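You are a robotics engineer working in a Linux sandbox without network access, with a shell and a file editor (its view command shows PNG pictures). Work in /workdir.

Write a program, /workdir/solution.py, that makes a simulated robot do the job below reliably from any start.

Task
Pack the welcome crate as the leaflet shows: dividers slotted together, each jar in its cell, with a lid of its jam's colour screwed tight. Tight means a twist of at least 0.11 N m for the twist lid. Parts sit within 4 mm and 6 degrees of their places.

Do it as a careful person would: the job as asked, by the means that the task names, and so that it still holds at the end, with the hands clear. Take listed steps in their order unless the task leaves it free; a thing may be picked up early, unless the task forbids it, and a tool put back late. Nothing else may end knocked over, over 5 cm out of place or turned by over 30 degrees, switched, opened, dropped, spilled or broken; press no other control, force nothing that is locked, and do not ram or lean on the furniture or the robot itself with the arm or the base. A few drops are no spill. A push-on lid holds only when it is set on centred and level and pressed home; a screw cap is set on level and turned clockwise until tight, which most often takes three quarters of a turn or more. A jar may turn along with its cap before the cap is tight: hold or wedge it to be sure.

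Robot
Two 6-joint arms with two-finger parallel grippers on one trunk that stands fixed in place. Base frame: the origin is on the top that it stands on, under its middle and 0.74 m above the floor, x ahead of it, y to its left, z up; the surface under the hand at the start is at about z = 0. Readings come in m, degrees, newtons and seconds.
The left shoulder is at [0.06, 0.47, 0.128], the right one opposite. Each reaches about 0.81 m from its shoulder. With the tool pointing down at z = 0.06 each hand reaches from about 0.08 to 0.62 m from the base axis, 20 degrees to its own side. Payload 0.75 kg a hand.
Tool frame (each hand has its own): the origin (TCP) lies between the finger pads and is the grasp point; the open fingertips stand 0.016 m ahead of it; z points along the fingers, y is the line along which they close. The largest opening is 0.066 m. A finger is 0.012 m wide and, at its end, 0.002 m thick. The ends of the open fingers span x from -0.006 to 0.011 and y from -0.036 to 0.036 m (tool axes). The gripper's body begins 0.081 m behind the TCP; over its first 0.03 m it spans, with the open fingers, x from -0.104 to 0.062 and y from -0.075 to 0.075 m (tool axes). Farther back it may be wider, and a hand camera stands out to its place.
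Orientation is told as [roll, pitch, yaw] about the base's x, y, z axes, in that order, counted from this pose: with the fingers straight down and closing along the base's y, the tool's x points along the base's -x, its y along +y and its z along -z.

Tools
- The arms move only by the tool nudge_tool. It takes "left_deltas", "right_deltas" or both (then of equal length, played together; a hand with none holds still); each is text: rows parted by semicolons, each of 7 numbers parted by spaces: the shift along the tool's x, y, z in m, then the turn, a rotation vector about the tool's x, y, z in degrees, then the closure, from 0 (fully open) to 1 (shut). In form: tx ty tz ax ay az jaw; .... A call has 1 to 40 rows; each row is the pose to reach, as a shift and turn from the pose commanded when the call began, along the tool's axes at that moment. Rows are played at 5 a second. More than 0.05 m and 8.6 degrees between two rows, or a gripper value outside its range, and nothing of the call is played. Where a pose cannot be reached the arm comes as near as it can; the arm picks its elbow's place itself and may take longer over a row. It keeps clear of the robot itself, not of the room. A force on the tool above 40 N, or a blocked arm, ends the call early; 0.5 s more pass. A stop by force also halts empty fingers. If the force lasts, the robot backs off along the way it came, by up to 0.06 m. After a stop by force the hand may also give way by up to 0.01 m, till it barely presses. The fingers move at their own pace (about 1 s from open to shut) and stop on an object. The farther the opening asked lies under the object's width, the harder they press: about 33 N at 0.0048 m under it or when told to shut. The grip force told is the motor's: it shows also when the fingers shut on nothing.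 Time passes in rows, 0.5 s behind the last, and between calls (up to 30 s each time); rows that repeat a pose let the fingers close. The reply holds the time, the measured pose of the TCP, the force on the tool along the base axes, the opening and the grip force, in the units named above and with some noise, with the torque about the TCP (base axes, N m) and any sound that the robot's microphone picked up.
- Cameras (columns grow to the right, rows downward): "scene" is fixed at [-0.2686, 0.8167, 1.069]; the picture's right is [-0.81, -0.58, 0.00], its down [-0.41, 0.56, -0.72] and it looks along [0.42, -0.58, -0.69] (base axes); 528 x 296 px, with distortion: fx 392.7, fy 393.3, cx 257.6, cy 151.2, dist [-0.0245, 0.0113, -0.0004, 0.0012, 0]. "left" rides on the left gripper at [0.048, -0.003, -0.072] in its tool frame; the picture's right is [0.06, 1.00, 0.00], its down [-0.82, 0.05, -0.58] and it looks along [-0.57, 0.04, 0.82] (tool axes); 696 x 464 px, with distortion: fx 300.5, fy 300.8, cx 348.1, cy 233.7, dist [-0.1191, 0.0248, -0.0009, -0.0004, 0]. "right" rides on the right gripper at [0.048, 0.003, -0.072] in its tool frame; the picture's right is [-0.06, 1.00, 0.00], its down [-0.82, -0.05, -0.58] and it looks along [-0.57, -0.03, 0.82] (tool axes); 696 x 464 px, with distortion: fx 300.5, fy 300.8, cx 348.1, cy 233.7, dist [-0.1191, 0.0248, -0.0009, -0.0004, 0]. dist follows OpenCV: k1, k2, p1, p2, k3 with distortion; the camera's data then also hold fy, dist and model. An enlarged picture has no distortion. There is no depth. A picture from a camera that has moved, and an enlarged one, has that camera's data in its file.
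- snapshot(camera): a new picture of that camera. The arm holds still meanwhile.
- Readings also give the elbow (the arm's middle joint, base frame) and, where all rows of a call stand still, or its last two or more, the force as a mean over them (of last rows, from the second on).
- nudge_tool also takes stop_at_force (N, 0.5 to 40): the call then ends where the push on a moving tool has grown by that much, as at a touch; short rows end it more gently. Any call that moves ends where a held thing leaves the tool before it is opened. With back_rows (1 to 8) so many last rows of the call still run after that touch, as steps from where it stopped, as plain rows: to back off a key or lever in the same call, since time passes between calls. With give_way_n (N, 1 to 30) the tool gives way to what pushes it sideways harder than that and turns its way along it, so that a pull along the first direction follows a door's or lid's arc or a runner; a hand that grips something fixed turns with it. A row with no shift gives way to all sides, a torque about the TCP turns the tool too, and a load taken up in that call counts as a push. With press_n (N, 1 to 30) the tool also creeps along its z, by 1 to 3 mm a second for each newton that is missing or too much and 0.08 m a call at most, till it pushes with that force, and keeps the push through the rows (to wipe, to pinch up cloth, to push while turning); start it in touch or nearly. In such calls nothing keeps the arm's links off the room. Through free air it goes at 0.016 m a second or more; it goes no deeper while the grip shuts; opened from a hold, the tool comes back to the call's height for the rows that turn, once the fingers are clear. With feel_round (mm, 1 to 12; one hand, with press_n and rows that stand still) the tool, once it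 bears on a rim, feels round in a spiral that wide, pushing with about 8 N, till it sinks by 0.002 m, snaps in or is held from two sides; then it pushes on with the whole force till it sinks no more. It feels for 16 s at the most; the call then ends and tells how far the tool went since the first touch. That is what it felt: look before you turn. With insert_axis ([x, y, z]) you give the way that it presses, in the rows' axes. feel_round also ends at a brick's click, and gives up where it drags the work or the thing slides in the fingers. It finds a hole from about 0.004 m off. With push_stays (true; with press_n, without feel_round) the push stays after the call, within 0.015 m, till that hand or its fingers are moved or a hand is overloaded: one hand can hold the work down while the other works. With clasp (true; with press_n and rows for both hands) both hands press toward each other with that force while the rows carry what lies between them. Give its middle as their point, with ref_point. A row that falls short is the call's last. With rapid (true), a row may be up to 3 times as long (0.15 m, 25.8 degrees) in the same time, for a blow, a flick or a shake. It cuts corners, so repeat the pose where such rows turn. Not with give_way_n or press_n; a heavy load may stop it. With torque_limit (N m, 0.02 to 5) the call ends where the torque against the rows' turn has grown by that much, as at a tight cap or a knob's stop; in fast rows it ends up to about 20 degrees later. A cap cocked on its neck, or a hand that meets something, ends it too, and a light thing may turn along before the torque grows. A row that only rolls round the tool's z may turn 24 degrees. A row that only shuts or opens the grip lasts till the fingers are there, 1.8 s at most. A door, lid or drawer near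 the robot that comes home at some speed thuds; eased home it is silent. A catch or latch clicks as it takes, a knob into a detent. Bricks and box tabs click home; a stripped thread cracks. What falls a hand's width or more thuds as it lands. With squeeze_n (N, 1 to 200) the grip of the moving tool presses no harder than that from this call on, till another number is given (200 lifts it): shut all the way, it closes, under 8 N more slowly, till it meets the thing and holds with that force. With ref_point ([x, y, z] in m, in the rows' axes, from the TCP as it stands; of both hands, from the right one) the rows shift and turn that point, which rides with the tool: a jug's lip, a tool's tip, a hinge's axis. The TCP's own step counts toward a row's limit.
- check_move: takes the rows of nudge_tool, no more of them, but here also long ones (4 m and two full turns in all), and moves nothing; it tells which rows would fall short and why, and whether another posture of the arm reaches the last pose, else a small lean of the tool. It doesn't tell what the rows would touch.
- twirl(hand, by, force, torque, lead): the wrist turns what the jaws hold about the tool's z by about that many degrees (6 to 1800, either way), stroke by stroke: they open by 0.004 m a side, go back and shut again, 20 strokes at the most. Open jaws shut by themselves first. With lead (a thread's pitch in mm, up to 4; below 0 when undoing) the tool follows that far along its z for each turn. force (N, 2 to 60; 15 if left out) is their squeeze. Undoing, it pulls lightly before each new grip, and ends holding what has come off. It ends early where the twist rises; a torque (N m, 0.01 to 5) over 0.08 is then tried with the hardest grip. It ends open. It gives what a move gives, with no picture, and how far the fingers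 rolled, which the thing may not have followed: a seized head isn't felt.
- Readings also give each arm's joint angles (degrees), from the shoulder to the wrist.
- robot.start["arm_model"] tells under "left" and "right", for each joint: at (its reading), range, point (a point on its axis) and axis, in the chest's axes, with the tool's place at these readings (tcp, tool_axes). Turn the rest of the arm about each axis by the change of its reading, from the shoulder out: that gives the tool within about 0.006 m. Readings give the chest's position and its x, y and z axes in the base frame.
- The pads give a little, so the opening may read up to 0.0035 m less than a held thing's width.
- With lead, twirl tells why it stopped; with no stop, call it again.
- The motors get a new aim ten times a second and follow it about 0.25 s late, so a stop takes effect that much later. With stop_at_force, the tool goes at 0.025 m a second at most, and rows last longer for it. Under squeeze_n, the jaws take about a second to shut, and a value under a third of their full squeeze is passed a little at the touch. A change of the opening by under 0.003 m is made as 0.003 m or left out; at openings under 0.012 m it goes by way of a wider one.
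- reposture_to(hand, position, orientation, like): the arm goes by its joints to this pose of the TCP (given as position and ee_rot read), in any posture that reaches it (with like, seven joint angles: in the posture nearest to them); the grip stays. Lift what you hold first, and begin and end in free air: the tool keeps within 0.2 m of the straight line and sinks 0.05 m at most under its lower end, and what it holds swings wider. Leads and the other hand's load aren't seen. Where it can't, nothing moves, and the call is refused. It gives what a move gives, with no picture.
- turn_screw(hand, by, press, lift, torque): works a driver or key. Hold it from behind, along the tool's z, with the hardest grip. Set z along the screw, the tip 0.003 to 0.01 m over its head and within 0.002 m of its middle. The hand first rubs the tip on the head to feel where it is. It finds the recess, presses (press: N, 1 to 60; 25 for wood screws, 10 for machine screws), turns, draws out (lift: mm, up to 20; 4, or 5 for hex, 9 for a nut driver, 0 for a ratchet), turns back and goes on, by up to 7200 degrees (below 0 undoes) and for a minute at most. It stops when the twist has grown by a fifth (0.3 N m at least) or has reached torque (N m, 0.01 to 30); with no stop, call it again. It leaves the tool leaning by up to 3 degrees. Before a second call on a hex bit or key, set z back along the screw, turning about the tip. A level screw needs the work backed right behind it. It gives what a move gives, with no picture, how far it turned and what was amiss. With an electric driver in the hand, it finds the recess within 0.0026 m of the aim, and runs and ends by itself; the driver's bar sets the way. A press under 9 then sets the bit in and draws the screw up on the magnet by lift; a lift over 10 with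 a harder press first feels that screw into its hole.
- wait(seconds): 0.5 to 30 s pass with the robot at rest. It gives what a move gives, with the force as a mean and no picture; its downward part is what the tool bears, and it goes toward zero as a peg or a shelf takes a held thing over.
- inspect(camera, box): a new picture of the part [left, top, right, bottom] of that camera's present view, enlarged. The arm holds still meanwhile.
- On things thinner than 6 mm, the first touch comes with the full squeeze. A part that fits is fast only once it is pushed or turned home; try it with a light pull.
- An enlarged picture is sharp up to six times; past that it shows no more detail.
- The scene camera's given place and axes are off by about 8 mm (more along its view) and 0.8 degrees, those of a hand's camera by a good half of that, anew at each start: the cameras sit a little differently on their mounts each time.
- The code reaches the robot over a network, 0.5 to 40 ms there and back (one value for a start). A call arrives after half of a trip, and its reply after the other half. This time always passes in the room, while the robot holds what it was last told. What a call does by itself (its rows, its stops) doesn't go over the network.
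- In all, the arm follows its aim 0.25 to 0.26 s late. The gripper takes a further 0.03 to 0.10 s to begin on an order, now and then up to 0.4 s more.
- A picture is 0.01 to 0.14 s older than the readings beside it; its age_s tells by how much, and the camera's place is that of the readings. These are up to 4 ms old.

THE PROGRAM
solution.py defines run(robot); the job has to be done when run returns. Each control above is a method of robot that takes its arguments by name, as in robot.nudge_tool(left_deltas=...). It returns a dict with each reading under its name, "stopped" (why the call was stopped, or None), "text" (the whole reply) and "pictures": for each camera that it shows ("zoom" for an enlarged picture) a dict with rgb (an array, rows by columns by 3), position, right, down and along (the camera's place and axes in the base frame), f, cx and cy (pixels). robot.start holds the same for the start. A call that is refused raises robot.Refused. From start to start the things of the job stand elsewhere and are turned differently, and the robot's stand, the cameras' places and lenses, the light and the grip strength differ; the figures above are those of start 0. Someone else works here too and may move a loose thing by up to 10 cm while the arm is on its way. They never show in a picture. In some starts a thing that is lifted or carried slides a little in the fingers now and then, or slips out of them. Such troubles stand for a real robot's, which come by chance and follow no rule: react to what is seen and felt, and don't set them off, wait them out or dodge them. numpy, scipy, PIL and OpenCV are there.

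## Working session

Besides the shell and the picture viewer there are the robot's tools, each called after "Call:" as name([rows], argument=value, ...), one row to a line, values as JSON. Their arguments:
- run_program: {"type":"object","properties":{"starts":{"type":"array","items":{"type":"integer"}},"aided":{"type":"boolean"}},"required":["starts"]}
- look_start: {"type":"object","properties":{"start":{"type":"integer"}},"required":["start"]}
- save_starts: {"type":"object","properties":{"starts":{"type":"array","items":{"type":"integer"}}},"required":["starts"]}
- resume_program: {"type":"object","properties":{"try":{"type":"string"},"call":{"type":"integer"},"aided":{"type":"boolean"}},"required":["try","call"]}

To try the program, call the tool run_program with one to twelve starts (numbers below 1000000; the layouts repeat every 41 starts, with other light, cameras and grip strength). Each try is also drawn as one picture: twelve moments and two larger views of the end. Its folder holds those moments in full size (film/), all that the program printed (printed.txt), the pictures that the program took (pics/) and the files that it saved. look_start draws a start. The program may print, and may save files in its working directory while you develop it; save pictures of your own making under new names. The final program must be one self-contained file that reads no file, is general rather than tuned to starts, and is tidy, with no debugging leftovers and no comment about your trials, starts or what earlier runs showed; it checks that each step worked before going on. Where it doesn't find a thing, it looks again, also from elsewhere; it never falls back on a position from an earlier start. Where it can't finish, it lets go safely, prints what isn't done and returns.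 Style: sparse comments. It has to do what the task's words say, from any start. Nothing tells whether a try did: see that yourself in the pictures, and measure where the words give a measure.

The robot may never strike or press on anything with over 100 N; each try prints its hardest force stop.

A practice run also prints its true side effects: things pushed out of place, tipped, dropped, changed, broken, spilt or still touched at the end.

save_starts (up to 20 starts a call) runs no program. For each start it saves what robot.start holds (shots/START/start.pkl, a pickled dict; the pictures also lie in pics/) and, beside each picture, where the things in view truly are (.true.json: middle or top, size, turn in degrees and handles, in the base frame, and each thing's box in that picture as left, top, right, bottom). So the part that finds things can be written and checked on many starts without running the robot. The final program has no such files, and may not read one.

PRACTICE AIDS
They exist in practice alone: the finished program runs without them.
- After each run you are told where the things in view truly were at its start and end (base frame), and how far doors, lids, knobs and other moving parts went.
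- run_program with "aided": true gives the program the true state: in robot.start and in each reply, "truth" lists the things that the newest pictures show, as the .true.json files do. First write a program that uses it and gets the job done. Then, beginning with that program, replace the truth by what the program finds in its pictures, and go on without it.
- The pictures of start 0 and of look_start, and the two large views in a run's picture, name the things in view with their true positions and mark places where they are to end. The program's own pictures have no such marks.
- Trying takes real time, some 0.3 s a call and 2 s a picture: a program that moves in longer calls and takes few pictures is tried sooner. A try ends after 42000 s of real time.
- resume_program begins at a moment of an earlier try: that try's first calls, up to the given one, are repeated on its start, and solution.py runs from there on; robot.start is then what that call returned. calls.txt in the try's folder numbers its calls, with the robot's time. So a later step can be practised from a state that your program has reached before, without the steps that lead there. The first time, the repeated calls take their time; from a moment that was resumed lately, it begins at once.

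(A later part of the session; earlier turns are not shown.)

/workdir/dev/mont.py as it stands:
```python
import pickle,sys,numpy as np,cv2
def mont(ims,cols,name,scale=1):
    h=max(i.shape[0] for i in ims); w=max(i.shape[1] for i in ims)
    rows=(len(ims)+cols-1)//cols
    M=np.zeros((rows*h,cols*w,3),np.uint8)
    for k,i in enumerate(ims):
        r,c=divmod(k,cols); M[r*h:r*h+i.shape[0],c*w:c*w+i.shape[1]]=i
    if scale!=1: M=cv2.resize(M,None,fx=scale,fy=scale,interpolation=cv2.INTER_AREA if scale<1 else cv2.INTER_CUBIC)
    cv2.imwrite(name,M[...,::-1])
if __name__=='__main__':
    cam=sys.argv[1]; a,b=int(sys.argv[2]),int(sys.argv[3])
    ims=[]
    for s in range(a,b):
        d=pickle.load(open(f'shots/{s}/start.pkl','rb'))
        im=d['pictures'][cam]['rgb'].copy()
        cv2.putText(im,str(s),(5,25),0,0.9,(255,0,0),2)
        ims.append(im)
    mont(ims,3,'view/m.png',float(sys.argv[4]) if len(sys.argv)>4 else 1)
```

```bash
cd /workdir && cat src/65_plan* src/80_packer*
```

```text
# ---------------------------------------------------------------- choosing grasps and places

CELLS = {jam: [(column * PITCH, side * PITCH / 2) for side in (1, -1)] for column, jam in zip((-1, 0, 1), JAMS)}
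DIVIDER_PLACES = ((LONG, flat(0, 0, 0, FLOOR)), (SHORT, flat(-PITCH / 2, 0, np.pi / 2, FLOOR)),
                  (SHORT, flat(PITCH / 2, 0, np.pi / 2, FLOOR)))
PINCH = 12 * MM
YAWS = np.arange(0, 360, 15) * DEG
PLACING_YAWS = {"divider": (0, np.pi), "tipped jar": YAWS[9:16]}
RELAY_COST, DRAG_COST = 9, 14


class Grasp:
    """A way to take a thing: the arm, and its hand's pose in the thing's frame."""

    def __init__(self, arm, point, yaw, lean, opening, pad=2 * MM, cant=0):
        R = rx(cant * DEG) @ hand_down(yaw, lean * DEG)
        self.arm, self.point, self.lean, self.opening = arm, point, lean, opening
        self.local = pose(point - R @ [pad, 0, PINCH], R)
        self.cost, self.shape, self.cell, self.knocks = abs(lean) / 5, None, None, 0


def in_slot(slot):
    return flat(0, slot * RACK_PITCH, 0, RACK_FLOOR)


def bulk(shape):
    """Points that cover a thing, in its own frame."""
    if shape.period:
        return np.r_[corners(shape.low, shape.high), box_edges(shape.low, shape.high, 0.012)[0]]
    return np.r_[ring(JAR_RADIUS, 0, 16)[0], ring(JAR_RADIUS, shape.high[2], 16)[0]]


def wrist_over(point, height):
    return np.asarray(point) * [1, 1, 0] + EZ * (height + HAND)


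def strain(slack):
    """The cost of working with so little of the arm's reach to spare."""
    return 1000 * (slack < 4 * MM) + 3 * np.clip(1 - slack / 0.04, 0, 1)


class Planner(Worker):
    """Chooses among the ways to take, carry and set down things."""

    def __init__(self, robot):
        super().__init__(robot)
        self.hold, self.tried = None, []

    def rate(self, arm, T, points, ignore, rise):
        """The cost of having the hand at T and rising from there; inf if it cannot."""
        margin = min(arm.margin(T), arm.margin(raised(T, rise)))
        if margin < DEG or apply(T, points)[:, 2].min() < -0.5 * MM:
            return np.inf
        gap = self.gap([T, raised(T, 0.03), backed(T, 0.04)], points, ignore)
        if gap < 1.5 * MM:
            return np.inf
        repeats = sum(apart(T, P) < 0.02 and norm(difference(T, P)[3:]) < 40 * DEG for P in self.tried)
        return (max(12 - gap / MM, 0) + max(2 - margin / (10 * DEG), 0) + abs(arm.joints_for(T)[5]) / 2
                + 4 * repeats)

    def allowed(self, arm, poses):
        """Near the robot's own body, ask it whether the hand may go through these poses."""
        points = np.concatenate([apply(T, hand_points(OPEN)) for T in poses])
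        if self.room.from_robot(points).min() > 0.05:
            return True
        self.make_way_for(arm)
        return arm.may_follow(self.route(arm, poses[0]) + poses)

    def rated(self, grasps, T, thing, rise):
        for grasp in grasps:
            grasp.cost += self.rate(grasp.arm, T @ grasp.local, hand_points(grasp.opening), [thing], rise)
        return sorted((g for g in grasps if np.isfinite(g.cost)), key=lambda g: g.cost)

    def divider_grasps(self, slot):
        """The hand is canted out of the divider's plane only as far as it takes to reach it."""
        rack = self.only("rack")
        for cants in ((0,), (2.5, -2.5), (5, -5)):
            grasps = []
            for arm, yaw, lean, cant in product(self.free_arms(), (0, np.pi), (0, 10, -10, 20, -20), cants):
                offset = 0.048 if self.stock.holds[slot] == LONG else 0.029 if lean else 0.022
                for along in [offset, -offset] + [0] * (self.stock.holds[slot] == LONG):
                    point = np.array([along, 0, 0.019 + abs(lean) * 0.12 * MM])
                    grasps.append(Grasp(arm, point, yaw, lean, 0.026, cant=cant))
                    grasps[-1].cost += abs(along) * 80
            grasps = self.rated(grasps, rack.pose @ in_slot(slot), rack, 0.045)
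            if grasps:
                break
        return grasps

    def round_grasps(self, thing):
        height, pad, leans = (0.0615, 2 * MM, 30) if thing.kind == "jar" else (0.0095, 0.5 * MM, 50)
        grasps = [Grasp(arm, EZ * height, yaw, lean, 0.062, pad)
                  for arm, yaw, lean in product(self.free_arms(), YAWS, range(-leans, leans + 1, 10))]
        return self.rated(grasps, thing.pose, thing, 0.025)

    def tipped_grasp(self, thing):
        """A grasp that leans so far toward a lying jar's mouth that it can be stood up; else a plain one."""
        grasps = [Grasp(arm, EZ * JAR_RADIUS, yaw, side * lean, OPEN)
                  for arm, (yaw, side), lean in product(self.free_arms(), ((0, -1), (np.pi, 1)), (0, 35, 40, 45, 50))]
        for grasp in grasps:
            grasp.cost += 30 * (not grasp.lean) + 4 * (grasp.lean > 0)
        for grasp in self.rated(grasps, thing.pose, thing, 0.03):
            T, upright = thing.pose @ grasp.local, copy(grasp)
            upright.local = inverse(TippedJar.upright) @ grasp.local
            if ((not grasp.lean or self.spare_place(upright, Jar(thing.colour), self.arms, [thing])[0] is not None)
                    and self.allowed(grasp.arm, [backed(T, 0.06), T])):
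                return grasp
        raise Trouble("no hand can get at the tipped jar")

    def placements(self, grasp, shape, T, ignore, rise):
        """The poses for a held thing at T that its symmetry allows, best first."""
        points = np.r_[hand_points(0.022 if shape.kind == "divider" else 0.054), apply(inverse(grasp.local), bulk(shape))]
        poses = [T @ flat(0, 0, yaw) for yaw in PLACING_YAWS.get(shape.kind, YAWS)]
        costs = [self.rate(grasp.arm, raised(P @ grasp.local, 3 * MM), points, ignore, rise) for P in poses]
        return [poses[k] for k in np.argsort(costs) if np.isfinite(costs[k])]

    def placement(self, grasp, shape, T, ignore, rise):
        for P in self.placements(grasp, shape, T, ignore, rise)[:6]:
            if self.allowed(grasp.arm, [raised(P @ grasp.local, rise), P @ grasp.local]):
                return P
        raise Trouble(f"the {grasp.arm.name} arm cannot get the {shape.kind} to its place")

    def free_rolls(self, arm, point):
        """The widest range of the wrist's roll that is clear with the hand upright at point."""
        rolls = np.arange(-156, 157, 12) * DEG
        points = hand_points(0.054)
        free = [np.isfinite(self.rate(arm, T, points, self.world.of("crate"), 0.018))
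                and self.room.from_robot(apply(T, points)).min() > 0.012
                for T in (rolled_to(arm, point, roll) for roll in rolls)]
        edges = np.flatnonzero(np.diff(np.r_[0, free, 0])).reshape(-1, 2)
        first, last = max(edges, key=lambda edge: edge[1] - edge[0], default=(0, 1))
        return rolls[first], rolls[last - 1]

    def goes_straight(self, grasp, shape, cell):
        """Whether a jar or lid taken this way can be brought to its cell without a new grip."""
        T = self.crate.pose @ flat(*cell, 0, FLOOR)
        if shape.kind == "jar":
            return abs(grasp.lean) <= 30 and bool(self.placements(grasp, shape, T, [self.crate], 0.05))
        return not grasp.lean and np.diff(self.free_rolls(grasp.arm, T[:3, 3] + EZ * 0.083))[0] > 60 * DEG

    def spare_place(self, grasp, shape, takers, ignore=(), crate_way=()):
        """A roomy spot of bare table for a held thing, from which one of the takers can have it."""
        spots = GRID[::2, ::2][cv2.blur(self.room.bare, (15, 15))[::2, ::2] > 0.7]
        spots = spots[spots[:, 0] > 0.08]
        room = np.min([self.room.gaps(spots + EZ * 0.01, ignore)]
                      + [from_block(spots, T, CRATE_HALF + 0.01, 1) for T in crate_way], 0)
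        body = np.minimum(self.room.from_robot(spots + EZ * 0.1), self.room.from_leaflet(spots + EZ * 0.1))
        spare = np.max([arm.slack(wrist_over(spots, shape.high[2] + 0.04)) for arm in takers], 0)
        own = grasp.arm.slack(wrist_over(spots, shape.high[2] + 0.04)) + abs(grasp.lean) * 3 * MM
        cost = (strain(spare) + strain(own) + np.maximum(0.075 - room, 0) * 200 + np.maximum(0.12 - body, 0) * 100
                + norm(spots - self.crate.place) * 5 + 1000 * (room < 0.042))
        for k in np.argsort(cost)[:40:4]:
            if cost[k] < 1000 and self.placements(grasp, shape, flat(*spots[k, :2]), ignore, 0.025):
                return flat(*spots[k, :2]), cost[k]
        return None, np.inf

    def takers(self, cell):
        wrist = wrist_over(apply(self.crate.pose, (*cell, 0)), 0.105)
        best = max(arm.slack(wrist) for arm in self.arms)
        return [arm for arm in self.arms if arm.slack(wrist) >= min(best, 0.015)]

    def plan_round(self, thing, cell):
        """The best grasp of a jar or lid, and whether it has to be handed on over the table."""
        detours, options = {}, []
        for grasp in self.round_grasps(thing):
            key = grasp.arm, grasp.lean
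            if key not in detours:
                detours[key] = 0 if cell is None or self.goes_straight(grasp, thing.shape, cell) else (
                    RELAY_COST + self.spare_place(grasp, thing.shape, self.takers(cell), [thing])[1])
            options.append((grasp.cost + detours[key], grasp, detours[key] > 0))
        for cost, grasp, relay in sorted(options, key=lambda option: option[0])[:30]:
            T = thing.pose @ grasp.local
            if np.isfinite(cost) and self.allowed(grasp.arm, [backed(T, 0.06), T]):
                return grasp, relay
        raise Trouble(f"no hand can get at the {thing.colour} {thing.kind}")

    def pairing_costs(self, crates, kind, jam):
        """For each way to share out these things to their cells, its cost at each pose of the crate."""
        cells = [cell for cell in CELLS[jam] if cell not in getattr(self.contents, kind + "s")]
        things = (self.world.of(kind, jam) + [None] * 2)[:max(len(cells), len(self.world.of(kind, jam)))]
        lean = 0.05 * (kind == "jar")

        def cost(thing, cell):
            wrists = wrist_over(crates[:, :3] @ (*cell, 0, 1), 0.11 + lean / 2)
            return np.min([strain(arm.slack(wrists) + lean) + RELAY_COST * (
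                thing is not None and arm.slack(wrist_over(thing.place, 0.05 + lean)) + lean < 0)
                for arm in self.arms], 0)

        return {pairs: sum((cost(*pair) for pair in pairs), np.zeros(len(crates)))
                for pairs in (tuple(zip(order, cells)) for order in permutations(things))}

    def staging_costs(self, crates):
        """What the rest of the job would cost with the crate at each of these poses."""
        total = 4 * np.clip(np.sin(np.arctan2(crates[:, 1, 0], crates[:, 0, 0])) * 4, 0, 1)
        for kind, jam in product(("jar", "lid"), JAMS):
            total = total + np.min(list(self.pairing_costs(crates, kind, jam).values()), 0)
        for cell in (cell for cells in CELLS.values() for cell in cells if cell not in self.contents.lids):
            from_pole = norm((crates[:, :2] @ (*cell, 0, 1)))
            total = total + 1000 * (from_pole < 0.14) + np.clip(0.19 - from_pole, 0, 1) * 400
        choices = [[self.hold]] if self.hold and self.hold.shape.kind == "divider" else []
        choices += [self.divider_grasps(slot) for slot in sorted(self.stock.holds, reverse=True)]
        for grasps, (_, place) in zip(choices, DIVIDER_PLACES[len(self.contents.dividers):]):
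            wrists = [(g, backed(raised(place @ flat(0, 0, yaw) @ g.local, 0.075), HAND)[:, 3])
                      for g in grasps for yaw in (0, np.pi)]
            if wrists:
                total = total + np.min([g.cost + strain(g.arm.slack(crates[:, :3] @ w)) for g, w in wrists], 0)
        return total

    def wall_grasps(self):
        walls = [((x, np.sign(y) * (CRATE_HALF[1] - WALL / 2)), 0, (x, y)) for x, y in sum(CELLS.values(), [])]
        walls += [((np.sign(x) * (CRATE_HALF[0] - WALL / 2), y), np.pi / 2, (x, y)) for _, _, (x, y) in walls if x]
        grasps = [Grasp(arm, np.r_[point, 0.028], yaw + flip, lean, 0.03)
                  for arm, (point, yaw, cell), flip, lean in product(self.free_arms(), walls, (0, np.pi), (0, 15, -15))
                  if cell not in self.contents.jars]
        for grasp in grasps:
            grasp.cost += norm(grasp.local[:2, 3]) * 40
        return self.rated(grasps, self.crate.pose, self.crate, 0.03)

    def plan_drag(self):
        """A grasp, a better place to slide the crate to and the things in its way; None to leave it."""
        crate, loose = self.crate, self.world.of("jar") + self.world.of("lid")
        shifts = np.array(list(product(*[np.arange(-0.2, 0.201, 0.01)] * 2, np.arange(-90, 91, 15) * DEG)))
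        crates = np.array([flat(*crate.place[:2] + shift[:2], yaw_of(crate.pose) + shift[2]) for shift in shifts])
        blocking = np.zeros((len(loose), len(shifts)), bool)
        for (k, thing), share in product(enumerate(loose), np.linspace(1 / 8, 1, 8)):
            x, y = (thing.place[:2] - crate.place[:2] - share * shifts[:, :2]).T
            yaw = yaw_of(crate.pose) + share * shifts[:, 2]
            local = np.c_[x * np.cos(yaw) + y * np.sin(yaw), y * np.cos(yaw) - x * np.sin(yaw)]
            blocking[k] |= outside(np.abs(local) - CRATE_HALF) < JAR_RADIUS + 0.006 + 0.012 * share
        costs = self.staging_costs(np.r_[crates, [crate.pose]])
        costs = (costs[:-1] - costs[-1] + DRAG_COST + 40 * norm(shifts[:, :2]) + 3 * np.abs(shifts[:, 2])
                 + DRAG_COST * blocking.sum(0))
        outline = bulk(crate.shape)
        needed = min(0.02, self.gap([crate.pose], outline, [crate] + loose) - 3 * MM)
        grasps = self.wall_grasps()
        for k in np.argsort(costs)[:np.sum(costs < 0)]:
            if self.gap([crates[k]], outline, [crate] + loose) < needed:
                continue
            way = line(crate.pose, crates[k], 0.008)
            if self.gap(way, outline, [crate] + loose) < needed / 2:
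                continue
            blockers = [thing for thing, blocks in zip(loose, blocking[:, k]) if blocks]
            for grasp in grasps:
                hands = [T @ grasp.local for T in way]
                if (all(grasp.arm.margin(T) > 2 * DEG for T in [raised(hands[-1], 0.03)] + hands)
                        and self.gap(hands, hand_points(grasp.opening), [crate] + blockers) > 0.01
                        and self.allowed(grasp.arm, [crate.pose @ grasp.local] + hands)):
                    return grasp, crates[k], blockers
        return None


def rolled_to(arm, point, roll):
    """The upright hand at point, with about this roll of the wrist."""
    return pose(point, hand_down(arm.heading(point) - roll))


# ---------------------------------------------------------------- the job

ATTEMPTS = 10


class Packer(Handler):
    """Goes through the leaflet's steps, and takes up again any that did not work."""

    def __init__(self, robot):
        super().__init__(robot)
        self.staged_at, self.loose_lid, self.unchecked = None, None, None

    def open_cells(self, kind, jam):
        return [cell for cell in CELLS[jam] if cell not in getattr(self.contents, kind + "s")]

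    def missing(self):
        names = [kind for kind in ("crate", "rack")[:1 + bool(self.stock.holds)] if not self.world.of(kind)]
        held = self.hold and (self.hold.shape.kind, self.hold.shape.colour)
        for kind, jam in product(("jar", "lid"), JAMS):
            known = self.world.of(kind, jam) + self.world.of(f"tipped {kind}", jam)
            if len(known) + (held in ((kind, jam), (f"tipped {kind}", jam))) < len(self.open_cells(kind, jam)):
                names.append(f"{jam} {kind}")
        return names

    def take_stock(self):
        self.search(self.missing)
        if self.missing():
            raise Trouble("not found: " + ", ".join(self.missing()))

    def stage_crate(self):
        """Slide the crate to where the arms can work in it, unless it stands well enough."""
        crate = self.crate
        if self.staged_at is not None and norm(difference(crate.pose, self.staged_at) * [1, 1, 0, 0, 0, .1]) < 0.03:
            return
        if not self.contents.jars:
            facings = np.array([crate.pose, crate.pose @ flat(0, 0, np.pi)])
            crate.pose = facings[self.staging_costs(facings).argmin()]
        plan = self.plan_drag()
        note("stage", crate.place, yaw_of(crate.pose) / DEG, self.staging_costs(crate.pose[None]), plan and (plan[0].arm.name, plan[1][:2, 3], yaw_of(plan[1]) / DEG, len(plan[2])))  #D
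        if plan:
            grasp, goal, blockers = plan
            if blockers and self.hold:
                return
            for thing in blockers:
                self.take(thing, self.plan_round(thing, None)[0])
                self.set_aside(self.arms, line(crate.pose, goal, 0.02))
            self.drag(grasp, goal)
        self.staged_at = crate.pose

    def pack_divider(self, place):
        if not self.hold:
            self.take_divider(place)
        self.unchecked = self.hold, self.insert_divider(place)
        self.contents.dividers.append(place)

    def fetch(self, kind, jam):
        """Get a jar or lid into a hand that can bring it to a cell; that cell."""
        for _ in range(6):
            if self.hold:
                shape = self.hold.shape
                wanted = (shape.kind, shape.colour) == (kind, jam)
                cells = sorted(self.open_cells(kind, jam), key=lambda cell: cell != self.hold.cell)
                if wanted and self.goes_straight(self.hold, shape, cells[0]):
                    return cells[0]
                self.set_aside(self.takers(cells[0]) if wanted else self.arms)
            if self.world.of("tipped jar"):
                self.take_tipped(self.only("tipped jar"))
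                continue
            costs = self.pairing_costs(self.crate.pose[None], kind, jam)
            pairs = min(costs, key=lambda pairs: costs[pairs][0])
            thing, cell = max(pairs, key=lambda pair: self.world.things.index(pair[0]))
            grasp = self.plan_round(thing, cell)[0]
            grasp.cell = cell
            self.take(thing, grasp)
        raise Trouble(f"no hand can bring the {jam} {kind} to its cell")

    def pack_jar(self, jam):
        cell = self.fetch("jar", jam)
        self.unchecked = self.hold, self.insert_jar(cell)
        self.contents.jars.append(cell)

    def pack_lid(self, jam):
        cell = self.fetch("lid", jam)
        grasp = self.hold
        self.loose_lid = grasp.arm, *self.screw_on(cell)
        self.unchecked = grasp, flat(*cell)
        self.contents.lids.append(cell)

    def tighten_lid(self):
        self.tighten(*self.loose_lid)
        self.loose_lid = None

    def check(self):
        """Look whether the part put in last sits in its place, and take it up again if not."""
        grasp, seat = self.unchecked
        grasp.arm.jaw = 0.0
        looks = (self.overview(grasp.arm, self.crate, choice) for choice in range(4))
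        sits = any(sits_at(view, grasp.shape, crate @ seat) for view, crate in looks)
        self.unchecked = None
        if not sits:
            getattr(self.contents, grasp.shape.kind + "s").pop()
            self.room.forget(self.crate.place, 0.3, 30)
            if grasp.shape.kind == "divider":
                grasp.knocks += 1
                self.lift(grasp, grasp.shape, self.grab(self.crate, grasp, "divider", seat), 0.075)
            raise Trouble(f"the {grasp.shape.kind} does not sit in its place")

    def steps(self):
        """What is left to do, in the leaflet's order."""
        steps = [("tightening the lid", self.tighten_lid)] * bool(self.loose_lid)
        steps += [("checking the last part", self.check)] * bool(self.unchecked)
        steps += [("long divider" if length == LONG else "short divider", self.pack_divider, place)
                  for length, place in DIVIDER_PLACES[len(self.contents.dividers):]]
        steps += [(f"{jam} jar", self.pack_jar, jam) for jam in JAMS for _ in self.open_cells("jar", jam)]
        return steps + [(f"{jam} lid", self.pack_lid, jam) for jam in JAMS for _ in self.open_cells("lid", jam)]

    def attempt(self, name, step, *arguments):
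        try:
            step(*arguments)
            return True
        except Trouble as trouble:
            print(f"{name}: {trouble}")
            note("TROUBLE", name, trouble)  #D
            if self.hold and not self.hold.arm.held_width:
                self.room.forget(self.hold.arm.hand[:3, 3], 0.2, 30)
                self.hold = None
            return False

    def advance(self, step, *arguments):
        self.take_stock()
        if not self.unchecked:
            self.stage_crate()
        step(*arguments)

    def pack(self):
        failures, left = 0, len(self.steps())
        while self.steps() and failures < ATTEMPTS:
            name, *step = self.steps()[0]
            note("=====", name, "t", self.link.last["clock"]); self.unchecked or checkpoint(self)  #D
            failures += not self.attempt(name, self.advance, *step)
            if len(self.steps()) < left:
                note("done", true_crate())  #D
                failures, left, self.tried = 0, len(self.steps()), []

    def finish(self):
        """Put down what is still held, and take the hands away."""
        for _ in range(5):
            if self.hold:
                self.attempt("putting down", self.set_aside, self.arms)
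        for arm in self.arms:
            self.attempt("parking", self.park, arm)


def run(robot):
    packer = Packer(robot)
    if any(packer.attempt("looking round", packer.survey) for _ in range(2)):
        packer.pack()
    packer.finish()
    undone = [name for name, *_ in packer.steps()]
    print("Not done: " + ", ".join(undone) if undone else "The crate is packed.")
```

```bash
cd /workdir && cat src/70_handling*; cat dev/trace.py dev/lib.py dev/score.py dev/resume.py
```

```text
# ---------------------------------------------------------------- taking and setting down

GRIP_WIDTH = {"jar": (38, 46), "tipped jar": (47, 55), "lid": (44, 51), "divider": (2, 8), "crate": (4, 10)}
RELEASE = {"jar": 0.054, "tipped jar": OPEN, "lid": 0.055, "divider": 0.022, "crate": 0.03}
IN_HAND = np.array([3 * MM, 1 * MM, 2.5 * MM, 1 * DEG, 3 * DEG, 1 * DEG])
LAG, SLIDE = 3.5 * MM, 12 * MM
SEEKING = np.array([(0, 0, 0), (0, 1, 0), (0, -1, 0), (1, 0, 0), (-1, 0, 0)]) * MM
SEATED_LID, THREAD = FLOOR + JAR_HEIGHT - 6 * MM, MM / (130 * DEG)
TIGHT_TOP = FLOOR + JAR_HEIGHT + 3.5 * MM
SNUG, TIGHT = 0.06, ((3, 0.18), (6, 0.145), (9, 0.115))


class Handler(Planner):
    """The single moves of the job, each aimed by a fresh look."""

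    def __init__(self, robot):
        super().__init__(robot)
        self.free_twist = {}

    def lower(self, arm, poses):
        """Go down through the poses one by one; False where something holds the hand back."""
        for T in poses:
            for _ in range(2):
                if not arm.follow([T]):
                    return False
                note("  lower", difference(arm.hand, T)[:3] * 1e3, "Fz", arm.value("force")[2])  #D
                if arm.hand[2, 3] - T[2, 3] < LAG:
                    break
            else:
                return False
        return True

    def touch_down(self, arm):
        """Sink until what the hand holds bears on something."""
        for _ in range(3):
            before = arm.hand
            if not arm.press([before] * 2, 4) or before[2, 3] - arm.hand[2, 3] < 0.7 * MM:
                break

    def rub_in(self, arm, goal):
        """Bear down lightly over goal and move from side to side; where the hand sinks, go on down."""
        level = raised(goal, arm.hand[2, 3] - goal[2, 3])
        for offset in SEEKING[1:] * 2:
            if not arm.follow([shifted(level, rz(yaw_and_swing(goal[:3, :3])[0]) @ offset)] * 2, -EZ * 5):
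                return
            note("  rub", level[:3, :3].T @ difference(arm.hand, level)[:3] * 1e3, "F", arm.value("force"))  #D
            if level[2, 3] - arm.hand[2, 3] > 2.5 * MM:
                self.lower(arm, line(arm.hand, raised(arm.hand, goal[2, 3] - arm.hand[2, 3]), 0.008))
                return

    def withdraw(self, arm, height):
        arm.follow(arm.rising(arm.hand, height))

    def locate(self, arm, thing):
        """Look from where the hand is, and from above if that tells too little."""
        before, back = thing.pose, arm.hand
        view = self.picture(arm)
        found = self.measure(view, thing)
        if found is None or thing.sightings[-1].doubt[:2].max() > 1.2 * MM:
            if not thing.shape.period:
                thing.missed += 1
                if thing.missed > 2 or shows_gone(view, thing):
                    self.lose(thing)
                raise Trouble(f"the {thing.colour} {thing.kind} does not show where it was")
            found = self.overview(arm, thing)[1]
            if apart(found, before) < 0.012:
                self.travel(arm, back)
        if norm(difference(found, before) * [1, 1, 0, 0, 0, 0.1]) > 0.012:
            raise Trouble(f"the {thing.kind} has been moved")
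        return found

    def grab(self, thing, grasp, kind, seat=np.eye(4)):
        """Close the fingers on a thing, or on its part at seat; the pose of what they hold."""
        arm, local = grasp.arm, seat @ grasp.local
        self.tried.append(thing.pose @ local)
        self.make_way_for(arm)
        arm.jaw = 1 - grasp.opening / OPEN
        self.travel(arm, arm.within_reach(backed(thing.pose @ local, 0.08)))
        arm.follow(line(arm.hand, backed(self.locate(arm, thing) @ local, 0.035)))
        T = self.locate(arm, thing)
        if self.lower(arm, [backed(T @ local, depth) for depth in (0.024, 0.012, 0)]):
            error = arm.settle(T @ local, tries=4)
            arm.grip(0)
            note("grab", kind, arm.name, grasp.lean, error * 1e3, "width %.1f" % (arm.width * 1e3))  #D
            if GRIP_WIDTH[kind][0] < arm.width / MM < GRIP_WIDTH[kind][1]:
                return T @ seat
            arm.grip(grasp.opening)
        arm.follow(line(arm.hand, backed(arm.hand, 0.04)))
        raise Trouble(f"the fingers missed the {kind}")

    def lift(self, grasp, shape, T, height):
        arm = grasp.arm
        held = inverse(arm.hand) @ T
        held[1, 3] -= apply(held, grasp.point * [0, 0, 1])[1]
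        grasp.shape, self.hold = shape, grasp
        arm.held_width, arm.load = arm.width, 1.8 * ("jar" in shape.kind)
        self.holding(held)
        arm.follow([arm.within_reach(P) for P in line(arm.hand, raised(arm.hand, height), 0.01)])
        if shape.kind == "lid":
            self.follow_lid(self.picture(arm))

    def holding(self, held):
        self.hold.local = inverse(held)
        self.hold.arm.carried = apply(held, bulk(self.hold.shape))

    def follow_lid(self, view):
        """Keep track of a held lid, which may shift in the fingers; whether the picture shows it."""
        for depth in (0, 5 * MM, -5 * MM):
            guess = raised(inverse(self.hold.local), depth)
            sighting = Sighting(view.moved_to(np.eye(4)), self.hold.shape, guess, IN_HAND, 3 * MM)
            d = difference(sighting.pose, inverse(self.hold.local)); note("in hand", "%.2f %.2f" % (sighting.agrees, sighting.seen), d[:3] * 1e3, d[3:] / DEG, "w %.1f" % (view.opening * 1e3), true_hold(self, view))  #D
            if sighting.agrees > 0.55:
                self.holding(sighting.pose)
                return True
        return False

    def find_dropped_divider(self):
        """Look whether it has fallen back into its slot."""
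        rack, slot = self.only("rack"), 1 - len(self.contents.dividers)
        single = Rack({slot: DIVIDER_PLACES[len(self.contents.dividers)][0]})
        for arm in sorted(self.arms, key=lambda arm: norm(arm.shoulder - rack.place)):
            for T in self.overview_poses(arm, rack)[:2]:
                arm.jaw = 0.0
                self.travel(arm, T)
                sighting = Sighting(self.picture(arm), single, rack.pose, NEARBY, 8 * MM)
                note("dropped", sighting.agrees, sighting.seen, rack.miss(sighting.pose) * [1e3, 1e3, 1e3, 57, 57, 57])  #D
                if sighting.agrees > 0.6 and apart(sighting.pose, rack.pose) < 0.015:
                    return self.stock.holds.update(single.holds)
        raise Trouble("a divider has been dropped")

    def take_divider(self, place):
        if len(self.stock.holds) + len(self.contents.dividers) < len(DIVIDER_PLACES):
            self.find_dropped_divider()
        slot = max(self.stock.holds)
        shape, rack = Divider(self.stock.holds[slot]), self.only("rack")
        for grasp in self.divider_grasps(slot):
            T = rack.pose @ in_slot(slot) @ grasp.local
            if (self.placements(grasp, shape, self.crate.pose @ place, [self.crate], 0.07)
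                    and self.allowed(grasp.arm, [backed(T, 0.06), T])):
                T = self.grab(rack, grasp, "divider", in_slot(slot))
                del self.stock.holds[slot]
                self.world.move(rack, rack.pose)
                return self.lift(grasp, shape, T, 0.05)
        raise Trouble("no hand can bring the divider to the crate")

    def take(self, thing, grasp):
        T = self.grab(thing, grasp, thing.kind)
        self.world.retire(thing)
        self.room.vacate(thing.place)
        self.lift(grasp, thing.shape, T, 0.025)

    def take_tipped(self, thing):
        grasp = self.tipped_grasp(thing)
        self.take(thing, grasp)
        if grasp.lean:
            grasp.shape, grasp.local = Jar(thing.colour), inverse(TippedJar.upright) @ grasp.local

    def let_go(self, height=0.03):
        arm = self.hold.arm
        arm.empty()
        arm.grip(max(RELEASE[self.hold.shape.kind], arm.width + 7.5 * MM))
        self.hold = None
        self.withdraw(arm, height)

    def held_pose(self):
        return self.hold.arm.hand @ inverse(self.hold.local)

    def rests_at(self, height):
        """The held thing bears on something this high, which tells how deep it lies in the fingers."""
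        excess = self.held_pose()[2, 3] - height
        note("rests", excess * 1e3)  #D
        if abs(excess) < SLIDE:
            self.holding(inverse(self.hold.arm.hand) @ raised(self.held_pose(), -excess))

    def set_aside(self, takers, crate_way=()):
        """Stand the held thing on a free spot of the table."""
        hold, arm = self.hold, self.hold.arm
        T = self.spare_place(hold, hold.shape, takers, crate_way=crate_way)[0]
        if T is None:
            raise Trouble(f"there is no room to put the {hold.shape.kind} down")
        self.room.forget(T[:3, 3], 0.04, 1)
        T = self.placement(hold, hold.shape, T, (), 0.025)
        self.travel(arm, raised(T @ hold.local, 0.025))
        if hold.shape.kind == "lid":
            self.follow_lid(self.picture(arm))
        self.lower(arm, [raised(T @ hold.local, height) for height in (0.016, 0.008, 0.002)])
        self.touch_down(arm)
        if self.held_pose()[2, 3] > 8 * MM:
            raise Trouble("something is in the way on the table")
        self.world.things.append(Thing(hold.shape, self.held_pose()))
        self.let_go()

    def drag(self, grasp, goal):
        """Slide the crate over the table by one of its walls."""
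        arm, crate = grasp.arm, self.crate
        T = self.grab(crate, grasp, "crate")
        local = inverse(T) @ arm.hand
        if arm.follow([P @ local for P in line(T, goal, 0.008)]):
            arm.settle(goal @ local, 2 * MM, 2 * MM)
        T = arm.hand @ inverse(local)
        self.room.vacate(crate.place, 0.11)
        self.world.move(crate, flat(*T[:2, 3], yaw_of(T)))
        arm.grip(RELEASE["crate"])
        self.withdraw(arm, 0.04)
        arm.jaw = 0.0
        self.overview(arm, crate)

    def hover(self, place, rise, height):
        """Bring the held thing over its place in the crate; that place, as seen from there."""
        hold, arm, crate = self.hold, self.hold.arm, self.crate
        local = inverse(crate.pose) @ self.placement(hold, hold.shape, crate.pose @ place, [crate], rise)
        self.tried.append(crate.pose @ local @ hold.local)
        self.travel(arm, arm.within_reach(raised(self.tried[-1], height)))
        return self.locate(arm, crate) @ local

    def seated(self):
        return self.held_pose()[2, 3] < FLOOR + SLIDE

    def confirm_seat(self, place):
        """Let go if the held thing has reached its place, and tell its pose in the crate."""
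        hold, arm, crate = self.hold, self.hold.arm, self.crate
        if self.seated():
            self.touch_down(arm)
            view = self.picture(arm)
            self.world.move(crate, crate.pose)
            found = self.measure(view, crate)
            seat = inverse(crate.pose if found is None else found) @ self.held_pose()
            note("seat", (seat - place)[:3, 3] * 1e3, "F", arm.value("force"))  #D
            if apart(seat, place) < 8 * MM:
                self.let_go(0.05)
                return place @ flat(0, 0, np.pi * (seat[:3, 0] @ place[:3, 0] < 0))
        hold.knocks += 1
        self.withdraw(arm, 0.08 - self.held_pose()[2, 3])
        raise Trouble(f"the {hold.shape.kind} did not go home")

    def level_divider(self, place):
        """Stand the held divider on a wall: that sets it level and tells how deep it hangs."""
        hold, arm = self.hold, self.hold.arm
        for side in (1, -1):
            rim = pose(np.r_[side * place[:2, 1] * (CRATE_HALF - WALL / 2), CRATE_HEIGHT], place[:3, :3])
            if self.placements(hold, hold.shape, self.crate.pose @ rim, [self.crate], 0.03):
                T = self.hover(rim, 0.03, 0.035) @ hold.local
                self.lower(arm, [raised(T, height * MM) for height in (22, 14, 7, 2)])
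                self.touch_down(arm)
                self.rests_at(CRATE_HEIGHT)
                return self.withdraw(arm, 0.03)

    def insert_divider(self, place):
        """Dip one end in, bring it against the wall, level the divider and slide it down."""
        hold, arm = self.hold, self.hold.arm
        if hold.knocks:
            self.level_divider(place)
        aside = self.crate.pose[:3, :3] @ place[:3, :3] @ SEEKING[max(hold.knocks - 1, 0) % 3] * 2
        seat = shifted(self.hover(place, 0.07, 0.075), aside)

        def at(x, low, high, side):
            slope = ry(side * np.arcsin((high - low) * MM / hold.shape.length))
            return seat @ pose((side * x * MM, 0, (low + high) / 2 * MM - FLOOR), slope) @ hold.local

        dip = hold.shape.length / MM / 10
        side = max((1, -1), key=lambda side: arm.margin(at(-4, 56, 56 + dip, side)))
        first, *entry = [at(*step, side) for step in (
            (-4, 56, 56 + dip), (-4, 41, 41 + dip), (2, 41, 41 + dip), (2, 41, 41 + dip / 2), (2, 40, 40))]
        descent = [at(2, height, height, side) for height in (32, 24, 16, 8)]
        arm.follow(line(arm.hand, first))
        arm.settle(first)
        if self.lower(arm, entry) and not self.lower(arm, descent) and not self.seated():
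            self.rub_in(arm, descent[-1])
        return self.confirm_seat(place)

    def insert_jar(self, cell):
        hold, arm = self.hold, self.hold.arm
        place = flat(*cell, 0, FLOOR)
        seat = self.hover(place, 0.05, 0.075) @ hold.local
        for offset in SEEKING * (2 + hold.knocks % 2 * 2):
            T = shifted(seat, self.crate.pose[:3, :3] @ offset)
            arm.follow(line(arm.hand, raised(T, 0.048)))
            arm.settle(raised(T, 0.048), upright=2 * MM)
            self.lower(arm, [raised(T, height * MM) for height in (40, 32, 22, 11, 2)])
            if self.seated():
                break
            self.withdraw(arm, FLOOR + 0.048 - self.held_pose()[2, 3])
        return self.confirm_seat(place)

    def aim_lid(self, cell, roll):
        """Look past the held lid at its jar; the pose in which the lid rests on the neck."""
        hold, arm = self.hold, self.hold.arm
        jar = self.crate.pose @ flat(*cell, 0, FLOOR)
        yaw = arm.heading(jar[:3, 3]) - roll - yaw_and_swing(hold.local[:3, :3])[0]
        points = np.r_[hand_points(arm.width), arm.carried]
        for extra in np.array([0, 70, 140]) * DEG:
            above = flat(*jar[:2, 3], yaw - extra, SEATED_LID + 0.05) @ hold.local
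            looks = [arm.within_reach(above @ pose((-0.018, side * 0.058, 0))) for side in (1, -1)]
            looks = [(min(arm.margin(T), self.gap([T], points) * 5), T) for T in looks]
            for _, T in sorted((look for look in looks if look[0] > DEG), key=lambda look: -look[0]):
                self.travel(arm, T)
                view = self.picture(arm)
                self.follow_lid(view)
                sighting = in_cell(view, Jar(jam_of(cell)), jar)
                if sighting.agrees > 0.7 and sighting.doubt[:2].max() < 1.2 * MM:
                    seat = flat(*apply(sighting.pose, EZ * JAR_HEIGHT)[:2], yaw, SEATED_LID)
                    return shifted(seat, SEEKING[hold.knocks % len(SEEKING)] * 1.5)
            self.overview(arm, self.crate)
            if apart(jar, self.crate.pose @ flat(*cell)) > 4 * MM:
                break
        raise Trouble("the jar does not show where it was")

    def set_on_neck(self, seat):
        hold, arm = self.hold, self.hold.arm
        arm.settle(raised(seat @ hold.local, 0.013), upright=2 * MM)
        self.lower(arm, [raised(seat @ hold.local, height * MM) for height in (8, 4, 0)])
        arm.press([seat @ hold.local] * 2, 4)
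        if self.held_pose()[2, 3] > SEATED_LID + LAG:
            allowance = 4.5 * MM if self.follow_lid(self.picture(arm)) else 9 * MM
            if self.held_pose()[2, 3] > SEATED_LID + allowance:
                hold.knocks += 1
                self.withdraw(arm, 0.03)
                raise Trouble("the lid did not go onto the neck")
        note("lid on", difference(self.held_pose(), seat)[:3] * 1e3, true_cell(self, apply(inverse(self.crate.pose), seat[:3, 3])[:2]))  #D
        if self.held_pose()[2, 3] > SEATED_LID + 2 * MM:
            self.rests_at(SEATED_LID)

    def screw_on(self, cell):
        """Set the lid on its jar and run it down, short of tight; its place in the crate and the angle."""
        hold, arm = self.hold, self.hold.arm
        first, last = self.free_rolls(arm, apply(self.crate.pose, (*cell, 0.083)))
        first = max(first, min(-132 * DEG, last - 255 * DEG))
        seat = self.aim_lid(cell, first)
        arm.follow(line(arm.hand, raised(seat @ hold.local, 0.013)))
        turns, twists = np.arange(6 * DEG, min(last - first, 255 * DEG), 6 * DEG), []
        with suppress(Slipped):
            self.set_on_neck(seat)
            for angles in np.array_split(turns, 6):
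                moved = arm.press([seat @ flat(0, 0, -a, -a * THREAD) @ hold.local for a in angles], 5)
                twists.append(arm.twist())
                note("  run %.0f twist %.3f" % (angles[-1] / DEG, twists[-1]), arm.value("ft_torque")[2], difference(self.held_pose(), seat)[:3] * 1e3, "Fz", arm.value("force")[2], true_cell(self, cell))  #D
                if not moved or twists[-1] > twists[0] + 0.07:
                    break
        self.free_twist[arm] = min(np.median(twists or 0.08), 0.08)
        self.let_go(SEATED_LID + 0.02 - self.held_pose()[2, 3])
        return apply(inverse(self.crate.pose), seat[:3, 3]), turns[-1] * len(twists) / 6

    def tighten(self, arm, centre, done):
        """Bear on the lid with the fingertips, so that the jar stays put, and twist it tight."""
        point = apply(self.crate.pose, centre) * [1, 1, 0] + EZ * (TIGHT_TOP + TIP)
        first, last = self.free_rolls(arm, point)
        first, force, twists = max(first, last - 200 * DEG), 12, []
        start = rolled_to(arm, point, first)
        for _ in range(6):
            arm.jaw = 1 - 0.037 / OPEN
            if apart(arm.hand, start) > 0.02 or arm.adrift:
                self.travel(arm, raised(start, 0.016))
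            arm.follow(arm.arc(arm.hand, raised(start, 0.016)))
            arm.settle(raised(start, 0.009), upright=2 * MM)
            arm.follow([raised(start, 3 * MM), start])
            moved, roll = arm.press([start] * 2, force), first
            note("top", difference(arm.hand, start)[:3] * 1e3, "Fz", arm.value("force")[2], "w %.1f" % (arm.width * 1e3))  #D
            on_top = abs(arm.hand[2, 3] - point[2]) < 4.5 * MM
            while moved and on_top and roll < last - 7 * DEG and not is_tight(twists):
                step = min((24 if done < 230 * DEG and not twists else 8) * DEG, last - roll)
                moved = arm.press([rolled_to(arm, point, roll + step * k / 2) for k in (1, 2, 2)], force)
                if moved:
                    roll, done = roll + step, done + step
                    twists.append(arm.twist() - self.free_twist[arm])
                    note("  tighten %.0f twist %.3f" % (done / DEG, twists[-1]), arm.value("ft_torque")[2], difference(arm.hand, start)[:3] * 1e3, "Fz", arm.value("force")[2], force, true_cell(self, apply(inverse(self.crate.pose), point)[:2]))  #D
                    if np.mean(twists[-2:]) < SNUG:
                        twists = []
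                    if len(twists) > 2 and abs(arm.value("force")[2]) < 25:
                        force = min(force + 2, 16)
            self.withdraw(arm, 0.02)
            if is_tight(twists):
                return
            force = max(force - 3 * (not moved), 9)
        raise Trouble("the lid would not go tight")


def is_tight(twists):
    """Whether a turn has met a high twist; the more steps in a row met some, the less will do."""
    return any(len(twists) >= steps and np.mean(twists[-steps // 3 - 2:]) > twist for steps, twist in TIGHT)


def jam_of(cell):
    return next(jam for jam in JAMS if cell in CELLS[jam])


def in_cell(view, jar, guess):
    sighting = Sighting(view, jar, guess, np.array([3 * MM, 3 * MM, 1 * MM, 0.3 * DEG, 0.3 * DEG, 1]), 4 * MM,
                        clear=view.clear)
    note("jar in cell", "%.2f %.2f" % (sighting.agrees, sighting.seen), difference(sighting.pose, guess)[:3] * 1e3, sighting.doubt[:3] * 1e3)  #D
    return sighting


def sits_at(view, shape, T):
    """Whether the picture shows this part packed, at T."""
    if shape.kind == "lid":
        rim = apply(T, ring(0.02, FLOOR + JAR_HEIGHT - T[2, 3])[0])
        shown = view.shows(rim)
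        note("lid covers", view.likeness(shape.colour, view.pixels(rim))[shown].mean())  #D
        return shown.sum() > 16 and view.likeness(shape.colour, view.pixels(rim))[shown].mean() > 0.5
    if shape.kind == "jar":
        sighting = in_cell(view, shape, T)
        shown = sighting.agrees > 0.6 or shape.confirmed(view, sighting.pose)
    else:
        sighting = Sighting(view, DividerTop(shape.length), T, np.array([MM, MM, MM / 2, 0.2 * DEG, 0.2 * DEG, 3 * DEG]), 3 * MM)
        note("divider top", sighting.agrees, difference(sighting.pose, T)[[0, 1, 5]] * [1e3, 1e3, 57])  #D
        shown = sighting.agrees > 0.45 and abs(difference(sighting.pose, T)[5]) < 6 * DEG
    return shown and apart(sighting.pose, T) < 4.5 * MM
import pickle, time, traceback
_inner = run
class _Traced:
    def __init__(s, robot):
        s._r = robot; s.Refused = robot.Refused; s.start = robot.start; s.log = [('start', {}, s._strip(robot.start))]
    def _strip(s, r):
        r = dict(r); r['pictures'] = {c: {k: v for k, v in p.items() if k != 'rgb'} for c, p in r.get('pictures', {}).items()}
        return r
    def __getattr__(s, name):
        def f(**k):
            try: r = getattr(s._r, name)(**k)
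            except s.Refused as e:
                s.log.append((name, k, {'refused': str(e)})); raise
            s.log.append((name, k, s._strip(r))); return r
        return f
_T = None; _F = None
def note(*a):
    np.set_printoptions(precision=2, suppress=True, linewidth=200)
    print('[%d]' % (len(_T.log) - 1), *a, file=_F, flush=True)
def truth(name=''):
    for _, _, r in _T.log[::-1]:
        if r.get('truth') is not None: return [t for t in r['truth'] if name in t['name']]
    return []
def true_hold(w, view):
    h = w.hold; P = view.hand @ inverse(h.local); c = apply(P, EZ * h.shape.high[2] / 2)
    T = sorted(truth(h.shape.kind), key=lambda t: norm(t['centre'] - c))
    if not T: return ''
    return 'TRUE %s tilt %s' % (np.round(view.hand[:3, :3].T @ (T[0]['centre'] - c) * 1e3, 1), T[0]['tilt'])
def true_cell(w, cell):
    c = apply(w.crate.pose, (*cell, 0)); T = [t for t in truth() if norm((t['centre'] - c)[:2]) < .02 and t['centre'][2] > .03]
    j = [t for t in T if 'jar' in t['name']]; l = [t for t in T if 'lid' in t['name']]
    if not (j and l): return ''
    return 'TRUE lid %s t%s jar y%.0f rel %.0f' % (np.round(np.subtract(l[0]['centre'], j[0]['centre']) * 1e3), l[0]['tilt'], j[0]['yaw'], (j[0]['yaw'] - l[0]['yaw']) % 360)
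def true_crate():
    c = truth('crate')
    if not c: return ''
    c = c[0]; C = flat(*c['centre'][:2], c['yaw'] * DEG); o = 'TRUE'
    for t in truth():
        if t is not c and norm(np.subtract(t['centre'], c['centre'])[:2]) < .1:
            p = apply(inverse(C), t['centre']) * 1e3; d = 'divider' in t['name']
            o += ' %s(%.0f,%.0f,%.0f%s%s)' % (t['name'][-3:], *p, ' y%.0f' % (wrap((t['yaw'] - c['yaw']) * DEG, np.pi / 2) / DEG) if d else '', ' t%s' % t['tilt'] if t['tilt'] else '')
    return o
import io, base64, zlib
class _P(pickle.Pickler):
    def persistent_id(s, o):
        if isinstance(o, Link): return 'link'
        if isinstance(o, type) and globals().get(o.__name__) is o: return o.__name__
def checkpoint(w):
    f = io.BytesIO(); _P(f, 2).dump(w); open('ck%d.ck' % (len(_T.log) - 1), 'wb').write(zlib.compress(f.getvalue()))
def restore(robot):
    link = Link(robot); u = pickle.Unpickler(io.BytesIO(zlib.decompress(base64.b64decode(_CK))))
    u.persistent_load = lambda k: link if k == 'link' else globals()[k]
    return u.load()
def run(robot):
    global _T, _F
    _T = _Traced(robot); _F = open('notes.txt', 'w')
    try: _inner(_T)
    except Exception:
        note(traceback.format_exc()); raise
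    finally:
        pickle.dump(_T.log, open('log.pkl', 'wb')); _F.close()
import sys,glob,pickle,json
sys.path.insert(0,'/workdir/dev')
for _f in sorted(glob.glob('/workdir/src/*.py')): exec(compile(open(_f).read(),_f,'exec'))
from mont import mont
np.set_printoptions(precision=2,suppress=True,linewidth=170)
class FakeLink:
    def __init__(s,start): s.start=s.last=start
def start(s): return pickle.load(open(f'/workdir/shots/{s}/start.pkl','rb'))
import os
def load(run):
    run=run if os.path.isdir(run) else '/workdir/runs/'+run
    log=pickle.load(open(run+'/log.pkl','rb')); files=sorted(glob.glob(run+'/pics/*.png'),key=lambda f:(int(os.path.basename(f).split('_')[0]),f))
    for c,p in log[0][2]['pictures'].items(): p['rgb']=cv2.imread(run+f'/pics/000_{c}.png')[...,::-1].copy()
    rest=[f for f in files if not os.path.basename(f).startswith('000_')]; k=0
    for n,a,r in log[1:]:
        for c,p in r.get('pictures',{}).items():
            p['file']=rest[k]; k+=1
    return log
def pic(p):
    if 'rgb' not in p: p=dict(p,rgb=cv2.imread(p['file'])[...,::-1].copy())
    return p
def shots(log):
    """yields (index, camera, picture, readings, truth)"""
    last=log[0][2]
    for i,(n,a,r) in enumerate(log):
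        if 'left_position' in r: last=r
        if i and r.get('pictures'): yield i,a.get('camera'),list(r['pictures'].values())[0],last,r.get('truth')
def overlay(im,v,s,col=(255,0,0)):
    P=s.shape.outline(apply(inverse(s.pose),v.eye))[0]
    for q in v.pixels(apply(s.pose,P)): cv2.circle(im,tuple(np.round(q).astype(int)),0,col,-1)
    return im
import zlib,io
def restore(ck,link):
    u=pickle.Unpickler(io.BytesIO(zlib.decompress(open(ck,'rb').read()))); u.persistent_load=lambda k: link if k=='link' else globals()[k]
    w=u.load()
    for a in w.arms:
        if len(a.calibration)<len(CALIBRATION_SPREAD): a.calibration=np.r_[a.calibration,np.zeros(len(CALIBRATION_SPREAD)-len(a.calibration))]; w.world.slopes={}
    return w
def crop(im,c,r,k):
    c=np.round(c).astype(int); p=cv2.copyMakeBorder(im,r,r,r,r,0)[max(c[1],0):c[1]+2*r,max(c[0],0):c[0]+2*r]
    return cv2.resize(p,None,fx=k,fy=k,interpolation=cv2.INTER_CUBIC)
def zoomed(v,centre,r,k,sets):
    c=np.round(v.pixels(centre)).astype(int); im=crop(v.rgb,c,r,k)
    for P,col in sets:
        if P.shape[1]==3: P=v.pixels(P)
        for q in (P-c+r+.5)*k-.5: cv2.circle(im,tuple(np.round(q).astype(int)),1,col,-1)
    return im
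import sys,glob,pickle,re,numpy as np
for d in sorted(glob.glob(f'/workdir/runs/{sys.argv[1]}*')):
    L=[l for l in open(d+'/notes.txt') if '] done TRUE' in l]
    if not L: print(d[-12:],'nothing'); continue
    P=re.findall(r'(\w+)\((-?\d+),(-?\d+),(-?\d+)( y(-?\d+))?( t\d+)?\)',L[-1]); e={'der':[],'jar':[],'lid':[]}; yaw=0; odd=''
    for k,x,y,z,_,a,t in P:
        x,y,z=map(int,(x,y,z)); g=[(0,0),(31,0),(-31,0)] if k=='der' else [(i,j) for i in (0,62,-62) for j in (31,-31)]
        e[k].append(min(np.hypot(x-i,y-j) for i,j in g)); yaw=max(yaw,abs(int(a or 0)))
        if abs(z-{'der':25,'jar':39,'lid':69}[k])>0 or t: odd+=f' {k} z{z}{t}'
    turns=[]; on=[]
    for l in open(d+'/notes.txt'):
        m=re.search(r'rel (\d+)',l)
        if 'lid on' in l: r0=int(m.group(1)) if m else 0; turns.append(None); on.append(round(float(l.split('[')[2].split(']')[0].split()[2])))
        if '  tighten' in l and m: turns[-1]=(int(m.group(1))-r0)%360
    print(d[-12:],{k:(len(v),round(float(max(v or [0])),1)) for k,v in e.items()},'yaw',yaw,odd,turns,on,'rubs',open(d+'/notes.txt').read().count(' rub '))
def run(robot):
    packer = restore(robot)
    packer.pack(); packer.finish(); print(packer.steps())
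```

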